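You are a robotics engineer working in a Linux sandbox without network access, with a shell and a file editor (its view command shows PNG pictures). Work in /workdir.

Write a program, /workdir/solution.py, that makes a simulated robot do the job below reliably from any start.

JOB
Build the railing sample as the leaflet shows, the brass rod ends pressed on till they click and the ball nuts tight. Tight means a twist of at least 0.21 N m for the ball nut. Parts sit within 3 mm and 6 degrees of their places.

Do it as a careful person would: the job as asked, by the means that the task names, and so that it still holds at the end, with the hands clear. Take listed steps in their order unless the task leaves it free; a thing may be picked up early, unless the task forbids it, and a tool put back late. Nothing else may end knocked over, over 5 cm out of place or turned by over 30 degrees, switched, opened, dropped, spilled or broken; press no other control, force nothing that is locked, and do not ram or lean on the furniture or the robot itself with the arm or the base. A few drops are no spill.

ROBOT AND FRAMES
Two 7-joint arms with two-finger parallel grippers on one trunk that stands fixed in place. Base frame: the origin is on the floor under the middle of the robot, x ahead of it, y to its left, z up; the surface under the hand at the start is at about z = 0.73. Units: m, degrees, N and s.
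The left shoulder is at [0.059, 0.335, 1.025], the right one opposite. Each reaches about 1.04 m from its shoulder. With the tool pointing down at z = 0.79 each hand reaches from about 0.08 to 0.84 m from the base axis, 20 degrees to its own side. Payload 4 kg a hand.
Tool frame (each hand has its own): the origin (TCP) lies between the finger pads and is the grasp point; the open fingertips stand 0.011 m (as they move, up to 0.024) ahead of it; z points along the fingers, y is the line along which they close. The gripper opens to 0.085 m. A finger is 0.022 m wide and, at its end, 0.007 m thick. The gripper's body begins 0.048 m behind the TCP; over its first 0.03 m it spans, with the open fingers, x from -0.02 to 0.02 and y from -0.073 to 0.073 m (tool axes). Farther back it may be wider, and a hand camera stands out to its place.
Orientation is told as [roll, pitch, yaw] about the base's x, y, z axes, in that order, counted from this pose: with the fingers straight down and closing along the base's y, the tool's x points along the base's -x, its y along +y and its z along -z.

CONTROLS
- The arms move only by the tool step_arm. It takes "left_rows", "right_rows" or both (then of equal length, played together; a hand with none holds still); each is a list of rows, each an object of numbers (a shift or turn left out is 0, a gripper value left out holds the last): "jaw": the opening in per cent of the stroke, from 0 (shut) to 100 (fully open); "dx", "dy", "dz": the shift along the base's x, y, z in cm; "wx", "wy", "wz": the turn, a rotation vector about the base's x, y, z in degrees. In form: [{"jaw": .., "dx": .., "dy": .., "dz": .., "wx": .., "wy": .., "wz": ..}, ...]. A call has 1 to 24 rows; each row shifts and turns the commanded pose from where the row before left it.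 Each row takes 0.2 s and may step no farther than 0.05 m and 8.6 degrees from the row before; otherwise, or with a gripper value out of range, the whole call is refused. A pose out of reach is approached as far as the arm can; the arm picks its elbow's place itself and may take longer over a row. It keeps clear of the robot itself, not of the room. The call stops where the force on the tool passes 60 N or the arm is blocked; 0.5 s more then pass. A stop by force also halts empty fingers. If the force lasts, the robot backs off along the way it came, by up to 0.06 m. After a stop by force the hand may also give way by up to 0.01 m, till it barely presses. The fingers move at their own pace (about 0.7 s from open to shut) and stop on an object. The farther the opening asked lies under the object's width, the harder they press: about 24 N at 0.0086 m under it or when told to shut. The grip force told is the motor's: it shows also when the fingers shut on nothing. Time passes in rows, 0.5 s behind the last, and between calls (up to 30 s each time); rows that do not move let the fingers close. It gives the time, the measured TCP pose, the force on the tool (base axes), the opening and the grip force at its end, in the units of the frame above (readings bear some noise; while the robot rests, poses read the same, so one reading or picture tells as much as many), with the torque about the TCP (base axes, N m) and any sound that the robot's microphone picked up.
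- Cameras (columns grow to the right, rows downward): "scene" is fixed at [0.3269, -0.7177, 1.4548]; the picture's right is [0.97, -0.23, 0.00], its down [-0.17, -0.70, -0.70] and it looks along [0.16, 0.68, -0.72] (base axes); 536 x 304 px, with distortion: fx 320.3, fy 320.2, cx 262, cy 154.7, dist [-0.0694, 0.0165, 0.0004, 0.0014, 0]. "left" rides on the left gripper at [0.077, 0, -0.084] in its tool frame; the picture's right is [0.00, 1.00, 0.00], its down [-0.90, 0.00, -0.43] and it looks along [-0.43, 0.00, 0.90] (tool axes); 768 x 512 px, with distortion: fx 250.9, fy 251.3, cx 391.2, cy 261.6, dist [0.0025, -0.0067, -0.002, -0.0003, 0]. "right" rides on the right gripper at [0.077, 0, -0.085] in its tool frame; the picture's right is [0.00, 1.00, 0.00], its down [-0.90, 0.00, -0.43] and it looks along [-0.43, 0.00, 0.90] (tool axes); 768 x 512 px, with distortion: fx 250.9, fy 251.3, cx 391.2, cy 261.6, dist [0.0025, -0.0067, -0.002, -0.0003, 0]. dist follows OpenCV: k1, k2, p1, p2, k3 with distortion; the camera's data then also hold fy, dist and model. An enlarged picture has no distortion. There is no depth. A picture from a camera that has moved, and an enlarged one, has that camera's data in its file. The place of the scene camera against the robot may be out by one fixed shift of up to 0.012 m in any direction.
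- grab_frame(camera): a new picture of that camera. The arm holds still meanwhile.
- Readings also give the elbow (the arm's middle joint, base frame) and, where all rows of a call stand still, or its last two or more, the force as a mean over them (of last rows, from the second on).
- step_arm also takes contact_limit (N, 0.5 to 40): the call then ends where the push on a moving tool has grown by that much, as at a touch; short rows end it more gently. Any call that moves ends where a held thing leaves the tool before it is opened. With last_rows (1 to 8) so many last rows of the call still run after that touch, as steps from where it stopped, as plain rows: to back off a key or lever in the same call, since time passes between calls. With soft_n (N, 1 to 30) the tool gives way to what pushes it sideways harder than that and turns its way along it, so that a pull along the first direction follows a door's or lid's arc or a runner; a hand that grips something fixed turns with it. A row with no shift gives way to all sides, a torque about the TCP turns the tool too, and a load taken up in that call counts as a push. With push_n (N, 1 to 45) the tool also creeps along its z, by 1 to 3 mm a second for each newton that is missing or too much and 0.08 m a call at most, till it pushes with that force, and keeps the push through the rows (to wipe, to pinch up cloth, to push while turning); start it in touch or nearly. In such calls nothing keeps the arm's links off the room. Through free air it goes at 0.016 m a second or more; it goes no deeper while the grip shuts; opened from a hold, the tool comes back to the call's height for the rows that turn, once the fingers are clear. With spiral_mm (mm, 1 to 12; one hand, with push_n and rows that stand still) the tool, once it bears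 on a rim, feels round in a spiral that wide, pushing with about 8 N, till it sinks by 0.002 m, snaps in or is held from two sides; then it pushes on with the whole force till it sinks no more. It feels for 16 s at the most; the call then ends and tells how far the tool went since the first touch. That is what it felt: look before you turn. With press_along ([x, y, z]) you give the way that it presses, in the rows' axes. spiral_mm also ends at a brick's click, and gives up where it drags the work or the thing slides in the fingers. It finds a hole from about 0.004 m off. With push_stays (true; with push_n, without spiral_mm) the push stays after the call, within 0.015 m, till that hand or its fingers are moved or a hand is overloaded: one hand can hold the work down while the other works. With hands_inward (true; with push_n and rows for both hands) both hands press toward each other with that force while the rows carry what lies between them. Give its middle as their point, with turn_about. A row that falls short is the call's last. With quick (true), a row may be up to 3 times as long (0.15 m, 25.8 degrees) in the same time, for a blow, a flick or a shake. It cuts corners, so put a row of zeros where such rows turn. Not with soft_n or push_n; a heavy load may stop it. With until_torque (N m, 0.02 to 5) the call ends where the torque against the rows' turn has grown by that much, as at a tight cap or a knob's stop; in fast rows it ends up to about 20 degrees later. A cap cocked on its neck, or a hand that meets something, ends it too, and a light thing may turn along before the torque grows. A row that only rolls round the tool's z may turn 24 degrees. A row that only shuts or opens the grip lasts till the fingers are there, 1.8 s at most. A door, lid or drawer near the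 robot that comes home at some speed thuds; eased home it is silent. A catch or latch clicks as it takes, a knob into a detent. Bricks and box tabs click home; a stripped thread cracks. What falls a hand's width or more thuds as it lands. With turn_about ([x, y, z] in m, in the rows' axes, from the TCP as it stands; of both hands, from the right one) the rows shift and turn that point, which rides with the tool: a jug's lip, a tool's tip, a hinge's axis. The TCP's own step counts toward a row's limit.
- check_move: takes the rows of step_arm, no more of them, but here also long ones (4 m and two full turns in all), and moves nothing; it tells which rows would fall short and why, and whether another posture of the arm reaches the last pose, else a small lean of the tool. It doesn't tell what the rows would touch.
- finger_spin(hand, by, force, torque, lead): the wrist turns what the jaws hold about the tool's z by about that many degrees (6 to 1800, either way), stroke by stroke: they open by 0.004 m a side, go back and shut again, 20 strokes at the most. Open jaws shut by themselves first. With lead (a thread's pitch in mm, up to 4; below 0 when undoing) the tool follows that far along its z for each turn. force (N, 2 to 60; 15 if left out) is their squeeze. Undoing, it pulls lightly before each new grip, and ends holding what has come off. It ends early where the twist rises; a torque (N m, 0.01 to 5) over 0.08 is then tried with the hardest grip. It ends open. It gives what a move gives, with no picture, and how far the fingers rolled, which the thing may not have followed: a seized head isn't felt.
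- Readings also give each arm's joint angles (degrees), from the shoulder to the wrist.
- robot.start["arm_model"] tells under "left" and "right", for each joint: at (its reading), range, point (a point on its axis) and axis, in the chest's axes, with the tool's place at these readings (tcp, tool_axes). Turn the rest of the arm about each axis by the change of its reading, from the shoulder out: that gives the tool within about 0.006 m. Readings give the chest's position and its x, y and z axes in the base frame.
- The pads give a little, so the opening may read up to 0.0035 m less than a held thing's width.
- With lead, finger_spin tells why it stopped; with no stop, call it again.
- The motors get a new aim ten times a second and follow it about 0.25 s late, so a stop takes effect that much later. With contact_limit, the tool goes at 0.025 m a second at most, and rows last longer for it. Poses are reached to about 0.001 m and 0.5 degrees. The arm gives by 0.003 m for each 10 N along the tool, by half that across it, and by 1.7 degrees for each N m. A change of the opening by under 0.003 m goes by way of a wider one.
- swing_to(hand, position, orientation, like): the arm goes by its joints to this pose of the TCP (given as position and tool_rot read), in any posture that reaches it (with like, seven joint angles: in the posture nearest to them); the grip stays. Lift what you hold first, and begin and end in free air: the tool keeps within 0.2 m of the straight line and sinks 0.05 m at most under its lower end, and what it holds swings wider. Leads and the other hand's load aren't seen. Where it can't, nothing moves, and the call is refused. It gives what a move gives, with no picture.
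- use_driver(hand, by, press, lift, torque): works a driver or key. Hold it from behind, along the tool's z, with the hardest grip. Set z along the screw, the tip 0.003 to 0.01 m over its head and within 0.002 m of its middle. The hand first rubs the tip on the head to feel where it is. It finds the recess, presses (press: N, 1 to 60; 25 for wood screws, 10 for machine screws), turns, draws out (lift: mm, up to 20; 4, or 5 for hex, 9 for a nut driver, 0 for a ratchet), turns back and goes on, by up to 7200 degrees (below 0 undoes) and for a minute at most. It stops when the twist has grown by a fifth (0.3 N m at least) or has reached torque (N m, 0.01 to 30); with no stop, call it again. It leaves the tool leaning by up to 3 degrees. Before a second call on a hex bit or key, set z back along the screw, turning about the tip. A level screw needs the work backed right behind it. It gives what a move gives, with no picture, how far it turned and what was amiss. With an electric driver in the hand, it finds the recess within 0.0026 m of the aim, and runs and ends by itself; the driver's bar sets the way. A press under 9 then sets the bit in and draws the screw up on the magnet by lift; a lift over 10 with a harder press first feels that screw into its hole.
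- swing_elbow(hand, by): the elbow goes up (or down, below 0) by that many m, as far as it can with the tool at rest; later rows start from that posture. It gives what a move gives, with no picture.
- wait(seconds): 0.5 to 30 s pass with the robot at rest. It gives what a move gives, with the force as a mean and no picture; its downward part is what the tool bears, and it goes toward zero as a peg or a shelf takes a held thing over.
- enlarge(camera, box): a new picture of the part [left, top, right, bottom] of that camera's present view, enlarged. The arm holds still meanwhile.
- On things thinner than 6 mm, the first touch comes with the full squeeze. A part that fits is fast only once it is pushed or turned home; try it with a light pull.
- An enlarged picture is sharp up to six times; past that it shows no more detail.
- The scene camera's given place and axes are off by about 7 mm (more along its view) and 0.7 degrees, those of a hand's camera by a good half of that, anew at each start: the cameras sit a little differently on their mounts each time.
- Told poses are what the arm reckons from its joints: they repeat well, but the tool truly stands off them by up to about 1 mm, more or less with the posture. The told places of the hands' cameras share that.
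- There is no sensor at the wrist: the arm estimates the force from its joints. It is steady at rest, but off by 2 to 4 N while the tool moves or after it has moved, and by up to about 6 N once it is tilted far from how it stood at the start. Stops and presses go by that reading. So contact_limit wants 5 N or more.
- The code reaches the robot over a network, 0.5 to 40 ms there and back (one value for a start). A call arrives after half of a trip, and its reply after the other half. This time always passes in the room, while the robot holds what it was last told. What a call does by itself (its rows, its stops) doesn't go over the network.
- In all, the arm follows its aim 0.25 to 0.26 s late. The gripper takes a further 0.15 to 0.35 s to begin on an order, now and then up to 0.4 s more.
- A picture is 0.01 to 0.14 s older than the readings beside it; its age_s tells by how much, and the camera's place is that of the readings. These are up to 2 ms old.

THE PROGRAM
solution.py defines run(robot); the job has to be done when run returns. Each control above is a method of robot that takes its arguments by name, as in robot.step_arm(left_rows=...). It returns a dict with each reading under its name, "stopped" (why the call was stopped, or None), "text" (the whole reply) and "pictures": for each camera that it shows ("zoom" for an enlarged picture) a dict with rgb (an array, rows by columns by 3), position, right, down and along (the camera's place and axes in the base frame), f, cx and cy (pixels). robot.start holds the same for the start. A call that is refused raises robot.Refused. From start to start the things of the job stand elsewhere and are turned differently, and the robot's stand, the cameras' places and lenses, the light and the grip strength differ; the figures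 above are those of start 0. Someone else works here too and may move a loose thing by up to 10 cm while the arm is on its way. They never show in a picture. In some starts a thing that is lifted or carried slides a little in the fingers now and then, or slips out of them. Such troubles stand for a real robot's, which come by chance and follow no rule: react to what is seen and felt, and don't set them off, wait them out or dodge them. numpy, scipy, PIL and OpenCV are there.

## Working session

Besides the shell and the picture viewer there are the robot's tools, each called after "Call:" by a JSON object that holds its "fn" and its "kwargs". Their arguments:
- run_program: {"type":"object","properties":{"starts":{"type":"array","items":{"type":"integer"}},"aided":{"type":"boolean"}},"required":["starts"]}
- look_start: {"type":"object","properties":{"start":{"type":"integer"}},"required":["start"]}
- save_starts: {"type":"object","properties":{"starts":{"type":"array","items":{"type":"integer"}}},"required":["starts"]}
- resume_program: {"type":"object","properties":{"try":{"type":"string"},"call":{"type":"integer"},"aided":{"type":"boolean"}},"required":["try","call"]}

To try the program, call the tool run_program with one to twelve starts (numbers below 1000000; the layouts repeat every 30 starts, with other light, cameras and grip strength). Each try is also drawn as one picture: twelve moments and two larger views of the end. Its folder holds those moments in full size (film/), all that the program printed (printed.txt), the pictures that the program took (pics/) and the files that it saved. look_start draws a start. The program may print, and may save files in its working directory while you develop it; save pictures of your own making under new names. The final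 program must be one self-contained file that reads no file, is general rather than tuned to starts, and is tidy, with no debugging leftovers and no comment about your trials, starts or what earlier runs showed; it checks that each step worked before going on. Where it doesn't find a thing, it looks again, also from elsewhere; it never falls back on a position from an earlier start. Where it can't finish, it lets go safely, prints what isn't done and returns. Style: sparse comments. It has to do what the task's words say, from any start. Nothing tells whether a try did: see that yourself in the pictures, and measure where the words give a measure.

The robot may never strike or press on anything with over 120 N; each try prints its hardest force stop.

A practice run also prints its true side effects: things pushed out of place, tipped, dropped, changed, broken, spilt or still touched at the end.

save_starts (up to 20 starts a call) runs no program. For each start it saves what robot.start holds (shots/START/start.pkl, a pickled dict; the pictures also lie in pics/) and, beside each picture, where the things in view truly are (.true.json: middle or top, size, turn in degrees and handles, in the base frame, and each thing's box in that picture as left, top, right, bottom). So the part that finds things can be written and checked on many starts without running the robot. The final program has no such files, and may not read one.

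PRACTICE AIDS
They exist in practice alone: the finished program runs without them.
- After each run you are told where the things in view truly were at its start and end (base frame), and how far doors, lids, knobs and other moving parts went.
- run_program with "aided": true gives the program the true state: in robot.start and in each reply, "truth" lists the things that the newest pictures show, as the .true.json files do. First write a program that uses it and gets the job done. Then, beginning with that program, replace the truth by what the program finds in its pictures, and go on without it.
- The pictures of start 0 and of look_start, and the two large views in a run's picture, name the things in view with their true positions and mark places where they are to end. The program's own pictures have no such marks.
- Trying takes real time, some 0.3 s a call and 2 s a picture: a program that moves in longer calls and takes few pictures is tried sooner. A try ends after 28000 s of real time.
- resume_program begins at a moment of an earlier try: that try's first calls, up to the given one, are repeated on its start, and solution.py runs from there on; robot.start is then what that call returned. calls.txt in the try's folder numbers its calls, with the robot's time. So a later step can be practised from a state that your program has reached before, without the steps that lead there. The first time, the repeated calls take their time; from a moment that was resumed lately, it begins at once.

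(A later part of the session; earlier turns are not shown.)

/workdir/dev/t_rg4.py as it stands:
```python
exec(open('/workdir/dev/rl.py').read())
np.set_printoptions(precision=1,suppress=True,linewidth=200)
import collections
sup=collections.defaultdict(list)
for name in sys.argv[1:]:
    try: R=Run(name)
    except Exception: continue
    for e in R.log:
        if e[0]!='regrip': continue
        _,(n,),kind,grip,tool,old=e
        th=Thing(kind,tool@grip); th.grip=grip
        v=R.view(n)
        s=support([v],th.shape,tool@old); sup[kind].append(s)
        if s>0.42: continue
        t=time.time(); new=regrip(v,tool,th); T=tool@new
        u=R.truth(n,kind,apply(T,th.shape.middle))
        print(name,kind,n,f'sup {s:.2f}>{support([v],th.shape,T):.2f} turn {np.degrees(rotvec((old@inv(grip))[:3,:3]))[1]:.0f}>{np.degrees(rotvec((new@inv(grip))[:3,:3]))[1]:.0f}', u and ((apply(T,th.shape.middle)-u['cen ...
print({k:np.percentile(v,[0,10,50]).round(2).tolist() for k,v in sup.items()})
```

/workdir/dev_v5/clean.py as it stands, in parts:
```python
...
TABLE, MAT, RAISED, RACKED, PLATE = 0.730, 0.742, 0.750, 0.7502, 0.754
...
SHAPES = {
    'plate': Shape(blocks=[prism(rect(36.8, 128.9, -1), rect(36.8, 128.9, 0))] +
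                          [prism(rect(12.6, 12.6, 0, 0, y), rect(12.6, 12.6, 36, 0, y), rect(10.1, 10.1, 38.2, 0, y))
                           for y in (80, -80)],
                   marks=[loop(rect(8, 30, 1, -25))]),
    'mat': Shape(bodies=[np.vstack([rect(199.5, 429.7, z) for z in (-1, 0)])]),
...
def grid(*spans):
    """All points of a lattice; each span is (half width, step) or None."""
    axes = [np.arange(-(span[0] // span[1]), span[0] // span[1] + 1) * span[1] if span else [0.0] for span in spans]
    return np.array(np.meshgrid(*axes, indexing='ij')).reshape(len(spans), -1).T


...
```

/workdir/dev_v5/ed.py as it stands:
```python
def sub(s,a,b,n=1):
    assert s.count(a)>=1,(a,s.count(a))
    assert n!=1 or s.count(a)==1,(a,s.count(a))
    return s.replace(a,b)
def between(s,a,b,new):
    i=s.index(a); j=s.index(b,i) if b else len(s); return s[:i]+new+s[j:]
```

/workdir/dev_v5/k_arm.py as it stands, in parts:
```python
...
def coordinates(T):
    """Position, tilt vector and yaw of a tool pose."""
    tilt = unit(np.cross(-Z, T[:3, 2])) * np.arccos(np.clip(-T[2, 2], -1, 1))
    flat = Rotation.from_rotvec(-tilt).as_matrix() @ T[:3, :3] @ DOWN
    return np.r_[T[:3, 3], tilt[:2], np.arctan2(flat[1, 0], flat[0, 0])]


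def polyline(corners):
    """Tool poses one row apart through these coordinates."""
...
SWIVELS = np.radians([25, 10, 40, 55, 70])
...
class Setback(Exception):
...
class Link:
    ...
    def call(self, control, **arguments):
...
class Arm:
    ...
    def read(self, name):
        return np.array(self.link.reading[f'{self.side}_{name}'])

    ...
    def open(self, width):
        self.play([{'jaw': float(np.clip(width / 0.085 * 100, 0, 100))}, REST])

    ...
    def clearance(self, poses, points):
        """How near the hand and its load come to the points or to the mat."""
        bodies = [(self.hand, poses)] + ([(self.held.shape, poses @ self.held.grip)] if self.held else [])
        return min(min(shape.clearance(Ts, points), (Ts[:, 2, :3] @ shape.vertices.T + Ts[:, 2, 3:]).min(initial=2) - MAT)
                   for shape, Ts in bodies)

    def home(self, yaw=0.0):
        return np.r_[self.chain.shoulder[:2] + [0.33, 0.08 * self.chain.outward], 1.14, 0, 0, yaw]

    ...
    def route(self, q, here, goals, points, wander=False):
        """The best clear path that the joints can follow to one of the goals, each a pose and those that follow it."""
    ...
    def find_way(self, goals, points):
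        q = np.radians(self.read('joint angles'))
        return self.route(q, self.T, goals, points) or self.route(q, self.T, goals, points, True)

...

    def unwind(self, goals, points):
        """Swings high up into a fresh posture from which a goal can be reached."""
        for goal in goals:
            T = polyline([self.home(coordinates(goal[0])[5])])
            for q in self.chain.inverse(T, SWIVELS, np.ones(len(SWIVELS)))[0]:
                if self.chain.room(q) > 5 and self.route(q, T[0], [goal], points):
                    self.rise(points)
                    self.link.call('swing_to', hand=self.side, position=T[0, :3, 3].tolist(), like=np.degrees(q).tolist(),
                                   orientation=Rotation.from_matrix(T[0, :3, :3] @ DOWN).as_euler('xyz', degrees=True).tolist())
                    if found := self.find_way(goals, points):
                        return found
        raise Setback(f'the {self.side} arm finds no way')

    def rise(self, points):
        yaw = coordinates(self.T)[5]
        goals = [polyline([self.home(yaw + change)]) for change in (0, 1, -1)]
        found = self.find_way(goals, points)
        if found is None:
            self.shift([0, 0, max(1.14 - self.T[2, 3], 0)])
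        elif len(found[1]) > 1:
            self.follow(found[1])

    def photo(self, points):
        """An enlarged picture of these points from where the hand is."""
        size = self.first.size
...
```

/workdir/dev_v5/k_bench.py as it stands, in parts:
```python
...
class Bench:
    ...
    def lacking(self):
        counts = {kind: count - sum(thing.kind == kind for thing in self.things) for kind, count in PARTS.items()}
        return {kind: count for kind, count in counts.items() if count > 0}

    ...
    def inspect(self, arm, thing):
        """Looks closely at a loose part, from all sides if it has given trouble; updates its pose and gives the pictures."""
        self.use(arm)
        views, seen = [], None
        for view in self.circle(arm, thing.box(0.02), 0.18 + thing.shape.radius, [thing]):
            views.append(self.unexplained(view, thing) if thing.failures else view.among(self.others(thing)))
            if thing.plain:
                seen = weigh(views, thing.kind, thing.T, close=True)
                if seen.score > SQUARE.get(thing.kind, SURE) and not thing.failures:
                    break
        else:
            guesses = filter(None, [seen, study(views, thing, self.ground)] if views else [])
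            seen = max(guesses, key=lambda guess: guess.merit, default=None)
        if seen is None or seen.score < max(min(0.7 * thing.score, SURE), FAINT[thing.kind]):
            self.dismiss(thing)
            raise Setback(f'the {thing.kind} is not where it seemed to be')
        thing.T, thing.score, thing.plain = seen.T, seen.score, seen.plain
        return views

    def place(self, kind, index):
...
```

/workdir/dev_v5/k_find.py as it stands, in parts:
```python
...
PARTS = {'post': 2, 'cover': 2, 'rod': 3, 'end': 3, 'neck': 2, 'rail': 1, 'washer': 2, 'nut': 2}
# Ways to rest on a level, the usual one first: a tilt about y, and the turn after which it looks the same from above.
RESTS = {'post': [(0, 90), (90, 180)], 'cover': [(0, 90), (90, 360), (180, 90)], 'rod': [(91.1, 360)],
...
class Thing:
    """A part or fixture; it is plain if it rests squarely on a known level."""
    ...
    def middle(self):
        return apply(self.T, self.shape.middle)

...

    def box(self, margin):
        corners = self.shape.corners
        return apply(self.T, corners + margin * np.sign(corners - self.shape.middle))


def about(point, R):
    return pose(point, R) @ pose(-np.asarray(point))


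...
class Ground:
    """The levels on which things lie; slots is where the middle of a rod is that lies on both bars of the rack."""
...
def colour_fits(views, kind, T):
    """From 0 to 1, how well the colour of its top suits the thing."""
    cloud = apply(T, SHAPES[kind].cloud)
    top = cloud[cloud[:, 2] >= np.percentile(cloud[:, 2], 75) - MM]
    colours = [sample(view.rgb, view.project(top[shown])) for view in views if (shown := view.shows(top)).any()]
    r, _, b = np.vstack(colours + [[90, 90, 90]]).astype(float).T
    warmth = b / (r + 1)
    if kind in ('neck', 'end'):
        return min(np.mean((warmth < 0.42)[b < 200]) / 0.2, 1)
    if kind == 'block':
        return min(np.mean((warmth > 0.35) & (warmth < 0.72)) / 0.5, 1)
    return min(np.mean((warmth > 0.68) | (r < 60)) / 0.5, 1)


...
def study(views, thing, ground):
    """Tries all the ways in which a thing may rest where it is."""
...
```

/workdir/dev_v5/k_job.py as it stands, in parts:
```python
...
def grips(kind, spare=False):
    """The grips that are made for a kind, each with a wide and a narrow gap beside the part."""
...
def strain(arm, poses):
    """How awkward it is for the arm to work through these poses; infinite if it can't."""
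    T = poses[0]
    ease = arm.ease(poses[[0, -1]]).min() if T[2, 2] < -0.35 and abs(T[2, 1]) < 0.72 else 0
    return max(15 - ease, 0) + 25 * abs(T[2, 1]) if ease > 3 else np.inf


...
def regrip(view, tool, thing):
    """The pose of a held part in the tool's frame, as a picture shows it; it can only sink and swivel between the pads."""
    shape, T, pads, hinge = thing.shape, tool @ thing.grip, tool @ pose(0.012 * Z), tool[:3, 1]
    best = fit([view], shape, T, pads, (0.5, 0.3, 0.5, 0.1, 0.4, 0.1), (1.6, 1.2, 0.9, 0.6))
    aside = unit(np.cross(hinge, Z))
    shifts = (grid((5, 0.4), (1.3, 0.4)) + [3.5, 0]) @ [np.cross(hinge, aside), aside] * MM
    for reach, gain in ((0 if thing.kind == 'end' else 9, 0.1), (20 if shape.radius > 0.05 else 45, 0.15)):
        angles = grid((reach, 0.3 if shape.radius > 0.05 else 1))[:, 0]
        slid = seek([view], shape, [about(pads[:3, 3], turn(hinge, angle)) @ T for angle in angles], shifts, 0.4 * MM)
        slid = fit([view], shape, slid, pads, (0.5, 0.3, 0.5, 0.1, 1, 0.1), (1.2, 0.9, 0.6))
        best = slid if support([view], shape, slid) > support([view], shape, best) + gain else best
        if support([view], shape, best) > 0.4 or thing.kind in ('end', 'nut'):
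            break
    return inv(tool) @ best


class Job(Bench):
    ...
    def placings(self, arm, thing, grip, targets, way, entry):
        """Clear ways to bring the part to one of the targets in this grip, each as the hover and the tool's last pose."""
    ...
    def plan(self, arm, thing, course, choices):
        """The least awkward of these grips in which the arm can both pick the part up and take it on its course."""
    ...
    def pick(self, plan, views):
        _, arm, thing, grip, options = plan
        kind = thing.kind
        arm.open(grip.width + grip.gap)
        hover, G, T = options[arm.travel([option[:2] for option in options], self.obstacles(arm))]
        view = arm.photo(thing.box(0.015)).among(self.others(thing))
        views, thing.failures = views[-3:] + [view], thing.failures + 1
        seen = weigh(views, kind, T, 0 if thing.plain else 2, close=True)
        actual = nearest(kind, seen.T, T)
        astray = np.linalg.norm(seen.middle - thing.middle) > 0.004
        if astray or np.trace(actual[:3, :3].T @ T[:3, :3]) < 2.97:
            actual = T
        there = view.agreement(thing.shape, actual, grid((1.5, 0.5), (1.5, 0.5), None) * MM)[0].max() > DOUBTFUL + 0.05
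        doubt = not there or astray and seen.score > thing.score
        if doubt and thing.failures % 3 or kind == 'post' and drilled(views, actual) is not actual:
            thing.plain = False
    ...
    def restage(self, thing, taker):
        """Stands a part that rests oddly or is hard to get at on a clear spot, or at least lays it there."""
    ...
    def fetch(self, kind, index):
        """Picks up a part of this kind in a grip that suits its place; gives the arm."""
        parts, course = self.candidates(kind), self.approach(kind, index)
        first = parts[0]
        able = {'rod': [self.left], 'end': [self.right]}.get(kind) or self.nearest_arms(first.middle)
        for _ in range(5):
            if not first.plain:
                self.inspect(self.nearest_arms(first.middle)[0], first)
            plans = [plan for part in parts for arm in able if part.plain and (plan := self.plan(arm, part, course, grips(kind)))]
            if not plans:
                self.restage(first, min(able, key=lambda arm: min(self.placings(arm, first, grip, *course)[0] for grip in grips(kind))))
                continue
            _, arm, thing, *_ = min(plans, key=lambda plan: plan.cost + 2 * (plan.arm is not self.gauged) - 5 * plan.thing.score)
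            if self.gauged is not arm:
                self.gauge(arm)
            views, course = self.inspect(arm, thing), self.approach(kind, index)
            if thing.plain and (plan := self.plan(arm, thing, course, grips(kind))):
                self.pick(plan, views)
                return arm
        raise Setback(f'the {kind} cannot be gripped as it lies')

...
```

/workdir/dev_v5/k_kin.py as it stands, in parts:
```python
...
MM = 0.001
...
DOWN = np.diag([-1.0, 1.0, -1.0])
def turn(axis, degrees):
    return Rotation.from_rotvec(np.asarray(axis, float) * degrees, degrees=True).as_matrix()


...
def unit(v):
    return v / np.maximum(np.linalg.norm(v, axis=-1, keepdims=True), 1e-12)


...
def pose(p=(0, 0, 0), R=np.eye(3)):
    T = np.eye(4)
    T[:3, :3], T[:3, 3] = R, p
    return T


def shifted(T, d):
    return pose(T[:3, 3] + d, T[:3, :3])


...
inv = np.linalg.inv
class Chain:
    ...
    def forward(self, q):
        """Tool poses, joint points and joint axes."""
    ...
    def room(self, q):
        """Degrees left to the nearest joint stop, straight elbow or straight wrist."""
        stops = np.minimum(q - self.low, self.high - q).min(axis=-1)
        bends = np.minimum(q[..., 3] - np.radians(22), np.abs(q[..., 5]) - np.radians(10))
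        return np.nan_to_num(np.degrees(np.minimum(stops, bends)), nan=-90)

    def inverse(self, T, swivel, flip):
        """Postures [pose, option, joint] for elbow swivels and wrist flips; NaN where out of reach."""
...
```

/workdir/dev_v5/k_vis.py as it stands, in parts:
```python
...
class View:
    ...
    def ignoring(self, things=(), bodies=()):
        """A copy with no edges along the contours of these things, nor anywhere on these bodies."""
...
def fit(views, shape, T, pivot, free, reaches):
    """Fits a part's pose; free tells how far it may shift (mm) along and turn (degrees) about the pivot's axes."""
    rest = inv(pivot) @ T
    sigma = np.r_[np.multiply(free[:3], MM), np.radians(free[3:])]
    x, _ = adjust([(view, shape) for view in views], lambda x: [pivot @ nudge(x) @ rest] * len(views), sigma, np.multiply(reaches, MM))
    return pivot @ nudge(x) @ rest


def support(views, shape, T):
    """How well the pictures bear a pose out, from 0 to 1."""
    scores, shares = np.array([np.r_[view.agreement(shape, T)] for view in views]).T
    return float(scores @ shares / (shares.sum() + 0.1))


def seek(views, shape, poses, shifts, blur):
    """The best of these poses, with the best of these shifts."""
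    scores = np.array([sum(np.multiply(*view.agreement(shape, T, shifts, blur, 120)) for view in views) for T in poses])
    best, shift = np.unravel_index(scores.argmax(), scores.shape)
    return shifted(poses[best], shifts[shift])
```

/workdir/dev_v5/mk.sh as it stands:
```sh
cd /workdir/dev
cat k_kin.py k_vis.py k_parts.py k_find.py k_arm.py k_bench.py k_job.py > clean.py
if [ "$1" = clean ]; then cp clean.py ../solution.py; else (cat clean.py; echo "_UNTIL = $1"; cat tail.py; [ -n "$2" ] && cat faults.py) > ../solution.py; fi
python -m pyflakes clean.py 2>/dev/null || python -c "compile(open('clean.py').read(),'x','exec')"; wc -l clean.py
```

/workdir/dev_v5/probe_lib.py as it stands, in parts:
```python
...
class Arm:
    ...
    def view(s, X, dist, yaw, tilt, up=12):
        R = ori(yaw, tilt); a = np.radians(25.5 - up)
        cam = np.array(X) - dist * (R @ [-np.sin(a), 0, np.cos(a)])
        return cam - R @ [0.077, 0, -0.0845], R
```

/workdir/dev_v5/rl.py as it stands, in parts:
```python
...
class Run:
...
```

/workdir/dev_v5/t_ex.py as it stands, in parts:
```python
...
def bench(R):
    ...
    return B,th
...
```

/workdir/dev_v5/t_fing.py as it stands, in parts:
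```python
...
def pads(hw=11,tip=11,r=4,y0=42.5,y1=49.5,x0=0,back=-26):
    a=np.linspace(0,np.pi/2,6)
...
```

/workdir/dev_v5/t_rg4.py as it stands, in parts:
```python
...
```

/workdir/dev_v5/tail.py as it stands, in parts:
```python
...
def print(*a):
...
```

```bash
cd /workdir/dev && python - <<'E'
from ed import *
s=open('k_kin.py').read()
s=sub(s,'''        """Degrees left to the nearest joint stop, straight elbow or straight wrist."""''','''        """Degrees left to the nearest joint stop, straight elbow or straight wrist; a wrist that is bent back has none."""''')
s=sub(s,"        bends = np.minimum(q[..., 3] - np.radians(22), np.abs(q[..., 5]) - np.radians(10))\n",
"        elbow = q[..., 3] - np.radians(10)\n        bends = np.minimum(np.maximum(elbow / 2, elbow - np.radians(12)), q[..., 5] - np.radians(10))\n")
open('k_kin.py','w').write(s)
s=open('k_arm.py').read()
s=between(s,"    def unwind(self","    def rise(self",'''    def unwind(self, goals, points):
        """Swings by its joints, high up, into a fresh posture from which a goal can be reached."""
        self.rise(points)
        for goal in goals:
            T = polyline([self.home(coordinates(goal[0])[5])])
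            for q in self.chain.inverse(T, SWIVELS, np.ones(len(SWIVELS)))[0]:
                if self.chain.room(q) > 5 and self.route(q, T[0], [goal], points) and self.swing(q, points):
                    if found := self.find_way(goals, points):
                        return found
        raise Setback(f'the {self.side} arm finds no way')

    def swing(self, q, points):
        """Takes the joints to this posture in short swings, if the hand stays high and clear; tells whether it did."""
        here = np.radians(self.read('joint angles'))
        postures = np.linspace(here, q, 1 + 4 * int(np.degrees(np.abs(q - here)[:6].max()) / 40 + 1))
        poses = self.chain.forward(postures)[0]
        if poses[:, 2, 3].min() < 1.0 or self.clearance(poses, points) < 0.025:
            return False
        for q, T in zip(postures[4::4], poses[4::4]):
            self.link.call('swing_to', hand=self.side, position=T[:3, 3].tolist(), like=np.degrees(q).tolist(),
                           orientation=Rotation.from_matrix(T[:3, :3] @ DOWN).as_euler('xyz', degrees=True).tolist())
        return True

''')
open('k_arm.py','w').write(s)
s=open('k_job.py').read()
s=sub(s,"    return max(15 - ease, 0) + 25 * abs(T[2, 1]) if ease > 3 else np.inf",
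"    across = max(-T[1, 3] * arm.chain.outward - 0.15, 0)\n    return max(15 - ease, 0) + 25 * abs(T[2, 1]) + 100 * across if ease > 3 else np.inf")
s=sub(s,"""        kind = thing.kind
        arm.open(grip.width + grip.gap)
""","""        kind, thing.failures = thing.kind, thing.failures + 1
        arm.open(grip.width + grip.gap)
""")
s=sub(s,"        views, thing.failures = views[-3:] + [view], thing.failures + 1\n","        views = views[-3:] + [view]\n")
s=sub(s,"""                self.restage(first, min(able, key=lambda arm: min(self.placings(arm, first, grip, *course)[0] for grip in grips(kind))))
                continue
            _, arm, thing, *_ = min(plans, key=lambda plan: plan.cost + 2 * (plan.arm is not self.gauged) - 5 * plan.thing.score)
""","""                costs = [min(self.placings(arm, first, grip, *course)[0] for grip in grips(kind)) for arm in able]
                if min(costs) == np.inf:
                    raise Setback(f'the place of the {kind} cannot be reached')
                self.restage(first, able[np.argmin(costs)])
                continue
            _, arm, thing, *_ = min(plans, key=lambda plan: plan.cost + 2 * (plan.arm is not self.gauged) - 5 * plan.thing.score +
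                                    np.random.uniform(0, 5 * plan.thing.failures))
""")
s=between(s,"    aside = unit(np.cross(hinge, Z))","    return inv(tool) @ best",'''    aside, long = unit(np.cross(hinge, Z)), shape.radius > 0.05
    near = (0 if thing.kind == 'end' else 9, 0.3 if long else 1, 5, 1.3, 0.4, 0.1)
    far = (20 if long else 45, 0.6 if long else 1.5, 20 if long else 8, 4, 0.8, 0.15)
    for swivel, angle, sink, stray, step, gain in (near, far):
        turned = [about(pads[:3, 3], turn(hinge, angle)) @ T for angle in grid((swivel, angle))[:, 0]]
        shifts = (grid((sink, step), (stray, step)) + [sink - 1.5, 0]) @ [np.cross(hinge, aside), aside] * MM
        slid = fit([view], shape, seek([view], shape, turned, shifts, step * MM), pads, (0.5, 0.3, 0.5, 0.1, 1, 0.1), (1.2, 0.9, 0.6))
        best = slid if support([view], shape, slid) > support([view], shape, best) + gain else best
        if support([view], shape, best) > 0.4 or thing.kind in ('end', 'nut'):
            break
''')
open('k_job.py','w').write(s)
s=open('k_bench.py').read()
s=sub(s,"""            guesses = filter(None, [seen, study(views, thing, self.ground)] if views else [])
            seen = max(guesses, key=lambda guess: guess.merit, default=None)
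""","""            kinds = BRASS if thing.kind in BRASS else [thing.kind]
            guesses = [seen] + [study(views, thing.taken_for(kind), self.ground) for kind in kinds if views]
            seen = max(filter(None, guesses), key=lambda guess: guess.merit, default=None)
""")
s=sub(s,"""        thing.T, thing.score, thing.plain = seen.T, seen.score, seen.plain
        return views
""","""        if seen.kind != thing.kind:
            self.mistook(thing, seen)
            raise Setback(f'the {thing.kind} turned out to be another part')
        thing.T, thing.score, thing.plain = seen.T, seen.score, seen.plain
        return views

    def mistook(self, thing, seen):
        \"\"\"Takes a thing for what it is; if there is then one too many of that kind, the least sure one is given up.\"\"\"
        self.loose.remove(thing)
        others = [other for other in self.loose if other.kind == seen.kind]
        if others and seen.kind not in self.lacking():
            doubtful = min(others, key=lambda other: other.merit)
            self.loose.remove(doubtful)
            self.missed[thing.kind] = np.r_[doubtful.middle[:2], MAT]
        self.loose.append(seen)
""")
open('k_bench.py','w').write(s)
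s=open('k_find.py').read()
s=sub(s,"# Ways to rest on a level","BRASS = ('neck', 'end')\n# Ways to rest on a level")
s=sub(s,"    if kind in ('neck', 'end'):\n        return min(np.mean((warmth","    if kind in BRASS:\n        return min(np.mean((warmth")
s=sub(s,"""    def box(self, margin):""","""    def taken_for(self, kind):
        return Thing(kind, self.T @ pose(self.shape.middle - SHAPES[kind].middle))

    def box(self, margin):""")
open('k_find.py','w').write(s)
E
cd /workdir; sh dev/mk.sh None; cat > dev/t_br.py <<'E'
exec(open('/workdir/dev/t_ex.py').read().split("if __name__")[0])
for name in sys.argv[1:]:
    R=Run(name); B,th0=bench(R); k=0
    for e in R.log:
        if e[0]!='study' or e[2] not in BRASS: continue
        _,ns,kind,T0,plate,T1,sc=e
        k+=1
        if k>(8 if name.endswith('19') else 3) or name.endswith('19') and k in (2,3,4,5,7): continue
        th=Thing(kind,T0); views=[]
        for n in ns:
            v=R.view(n,th.middle); others=[t for t in v.things if np.linalg.norm(t.middle-th.middle)>0.012]
            views.append(v.ignoring(others+[Thing('plate',shifted(plate,(MAT-PLATE)*Z))]))
        g=Ground(B.mat,Thing('plate',plate))
        other=BRASS[kind=='neck']; r=study(views,th.taken_for(other),g)
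        print(name,ns[0],kind,f'{sc:.2f} tilt {np.degrees(np.arccos(T1[2,2])):.0f} |',other,r and f'{r.score:.2f} {r.plain} tilt {np.degrees(np.arccos(r.T[2,2])):.0f}',flush=True)
E
time (python dev/t_br.py 029_start19 029_start11 029_start12 029_start14 029_start10 > /tmp/o1 2>&1 &  python dev/t_br.py 029_start17 029_start18 027_start69 027_start66 027_start60 > /tmp/o2 2>&1; wait); cat /tmp/o1 /tmp/o2 | cut -c1-160
```

```text
1966 clean.py
029_start19 54 end 0.77 tilt 0 | neck 0.34 False tilt 33
029_start19 79 end 0.79 tilt 147 | neck 0.93 True tilt 0
029_start19 87 end 0.82 tilt 146 | neck 0.94 True tilt 0
029_start11 75 end 0.45 tilt 52 | neck 0.08 True tilt 90
029_start11 82 end 0.93 tilt 0 | neck 0.35 True tilt 90
029_start11 100 neck 1.01 tilt 0 | end 0.82 False tilt 34
029_start12 56 end 0.83 tilt 0 | neck 0.35 True tilt 0
029_start12 63 end 0.88 tilt 0 | neck 0.33 True tilt 0
029_start12 70 end 0.79 tilt 0 | neck 0.36 True tilt 0
029_start14 69 end 1.12 tilt 0 | neck 0.41 True tilt 0
029_start14 76 end 0.95 tilt 90 | neck 0.43 True tilt 90
029_start14 84 end 0.89 tilt 90 | neck 0.47 True tilt 90
029_start10 78 end 0.82 tilt 0 | neck 0.34 True tilt 0
029_start17 65 end 0.84 tilt 0 | neck 0.34 True tilt 0
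029_start17 72 end 0.80 tilt 0 | neck 0.31 True tilt 0
029_start17 77 end 0.79 tilt 0 | neck 0.30 True tilt 0
027_start69 116 end 0.85 tilt 0 | neck 0.33 True tilt 90
027_start69 123 end 0.79 tilt 0 | neck 0.33 True tilt 0
027_start69 131 end 0.90 tilt 0 | neck 0.46 False tilt 12
027_start66 107 neck 0.97 tilt 0 | end 0.85 False tilt 148
027_start60 149 end 0.86 tilt 0 | neck 0.32 True tilt 0
027_start60 152 end 0.80 tilt 0 | neck 0.31 True tilt 0
027_start60 155 end 0.78 tilt 1 | neck 0.21 True tilt 0
real	1m3.343s
user	1m51.295s
sys	0m1.297s
```

```bash
cd /workdir; (python dev/t_rg4.py $(ls runs | grep '^029') > /tmp/o1 2>&1 &  python dev/t_rg4.py $(ls runs | grep '^02[578]') > /tmp/o2 2>&1; wait); cat /tmp/o1 /tmp/o2 | grep -v ' end \|^{' | cut -c1-150
```

```text
029_start10 cover 31 sup 0.34>0.34 turn 8>8 (array([-2.3,  2.4, -2.5]), 8, 34) 0.5s
029_start11 post 21 sup 0.23>0.53 turn 0>17 (array([ 0.7,  2.8, -1.4]), 17, 12) 0.6s
029_start14 post 21 sup 0.39>0.39 turn -0>-0 (array([-1.2,  0.4,  0.8]), 0, 0) 0.3s
029_start16 rail 86 sup 0.25>0.25 turn -2>-2 (array([ 0.1, -0.1, -6.4]), 1, 0) 0.4s
029_start17 rod 61 sup 0.42>0.42 turn -0>-0 (array([-0. ,  1.1,  0.1]), 90, 90) 0.3s
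025_start2 post 25 sup 0.40>0.40 turn 0>0 (array([-0.5, -0.1, -0.2]), 0, 0) 0.6s
025_start4 nut 104 sup 0.36>0.35 turn -0>-0 (array([-0.1, -0.4, -0.7]), 0, 0) 0.2s
025_start5 cover 38 sup 0.30>0.30 turn -0>-0 (array([ 1.7,  0.1, -7. ]), 0, 15) 0.5s
025_start7 neck 83 sup 0.38>0.38 turn -0>-0 (array([ 0.3, -0.6,  0. ]), 0, 1) 0.4s
027_start60 post 24 sup 0.32>0.32 turn 0>0 (array([-0.9,  0.7,  0.4]), 1, 0) 0.4s
027_start60 post 28 sup 0.35>0.34 turn 0>0 (array([-0.4,  1.1, -0.3]), 0, 0) 0.4s
027_start60 rod 81 sup 0.32>0.48 turn 9>13 (array([ 0.1, -1.4,  1.2]), 103, 104) 0.7s
027_start63 post 36 sup 0.37>0.36 turn -0>-0 (array([-0.9, -0.5, -0.3]), 0, 0) 0.4s
027_start68 washer 194 sup 0.26>0.26 turn -0>-0 (array([ 0.1, -0.2,  0.5]), 0, 0) 0.4s
027_start69 post 24 sup 0.42>0.42 turn 0>0 (array([-0.3, -0.6, -0.2]), 1, 0) 0.2s
027_start69 post 28 sup 0.37>0.37 turn -0>-0 (array([ 0. , -0. ,  0.3]), 0, 1) 0.4s
027_start69 rail 169 sup 0.25>0.25 turn -0>-0 (array([ 0.3, -1.2,  0.3]), 0, 0) 0.4s
028_start66 post 33 sup 0.28>0.28 turn 0>0 (array([-0.2,  0.2, -0.2]), 0, 0) 0.4s
```

```bash
cd /workdir; ls; ls dev; wc -l dev/k_*.py; cat dev/mk.sh; cat dev/pm.sh
```

```text
dev
dev_v1
dev_v2
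dev_v3
dev_v4
dev_v5
pics
runs
shots
solution.py
start0
cal.pkl
cal_old.pkl
clean.py
dv.py
ed.py
faults.py
k_arm.py
k_bench.py
k_find.py
k_job.py
k_kin.py
k_parts.py
k_vis.py
lib.py
mk.sh
mock.py
mont.py
p1.py
p10.py
p11.py
p12.py
p13.py
p14.py
p2.py
p3.py
p4.py
p5.py
p6.py
p7.py
p8.py
p9.py
par.sh
pm.sh
probe2.py
probe3.py
probe_lib.py
rl.py
state.py
t_a.py
t_all.py
t_ba.py
t_br.py
t_cal.py
t_cal2.py
t_dims.py
t_dims2.py
t_drop.py
t_ex.py
t_find.py
t_fing.py
t_fix.py
t_flip.py
t_holes.py
t_leaf.py
t_pinv.py
t_place.py
t_rg.py
t_rg2.py
t_rg3.py
t_rg4.py
t_route.py
t_shown.py
t_st.py
t_x.py
tail.py
x_nut.py
x_rg.py
   298 dev/k_arm.py
   280 dev/k_bench.py
   297 dev/k_find.py
   617 dev/k_job.py
   123 dev/k_kin.py
    58 dev/k_parts.py
   293 dev/k_vis.py
  1966 total
cd /workdir/dev
cat k_kin.py k_vis.py k_parts.py k_find.py k_arm.py k_bench.py k_job.py > clean.py
if [ "$1" = clean ]; then cp clean.py ../solution.py; else (cat clean.py; echo "_UNTIL = $1"; cat tail.py; [ -n "$2" ] && cat faults.py) > ../solution.py; fi
python -m pyflakes clean.py 2>/dev/null || python -c "compile(open('clean.py').read(),'x','exec')"; wc -l clean.py
export OMP_NUM_THREADS=1 OPENBLAS_NUM_THREADS=1
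cd /workdir/dev; echo $@ | tr ' ' '\n' | timeout 570 xargs -P2 -I{} sh -c 'python mock.py {} > /tmp/m{}.txt 2>&1'
for s in $@; do grep -v "sample is built" /tmp/m$s.txt | awk '!seen[$0]++' | cut -c1-260; done
```

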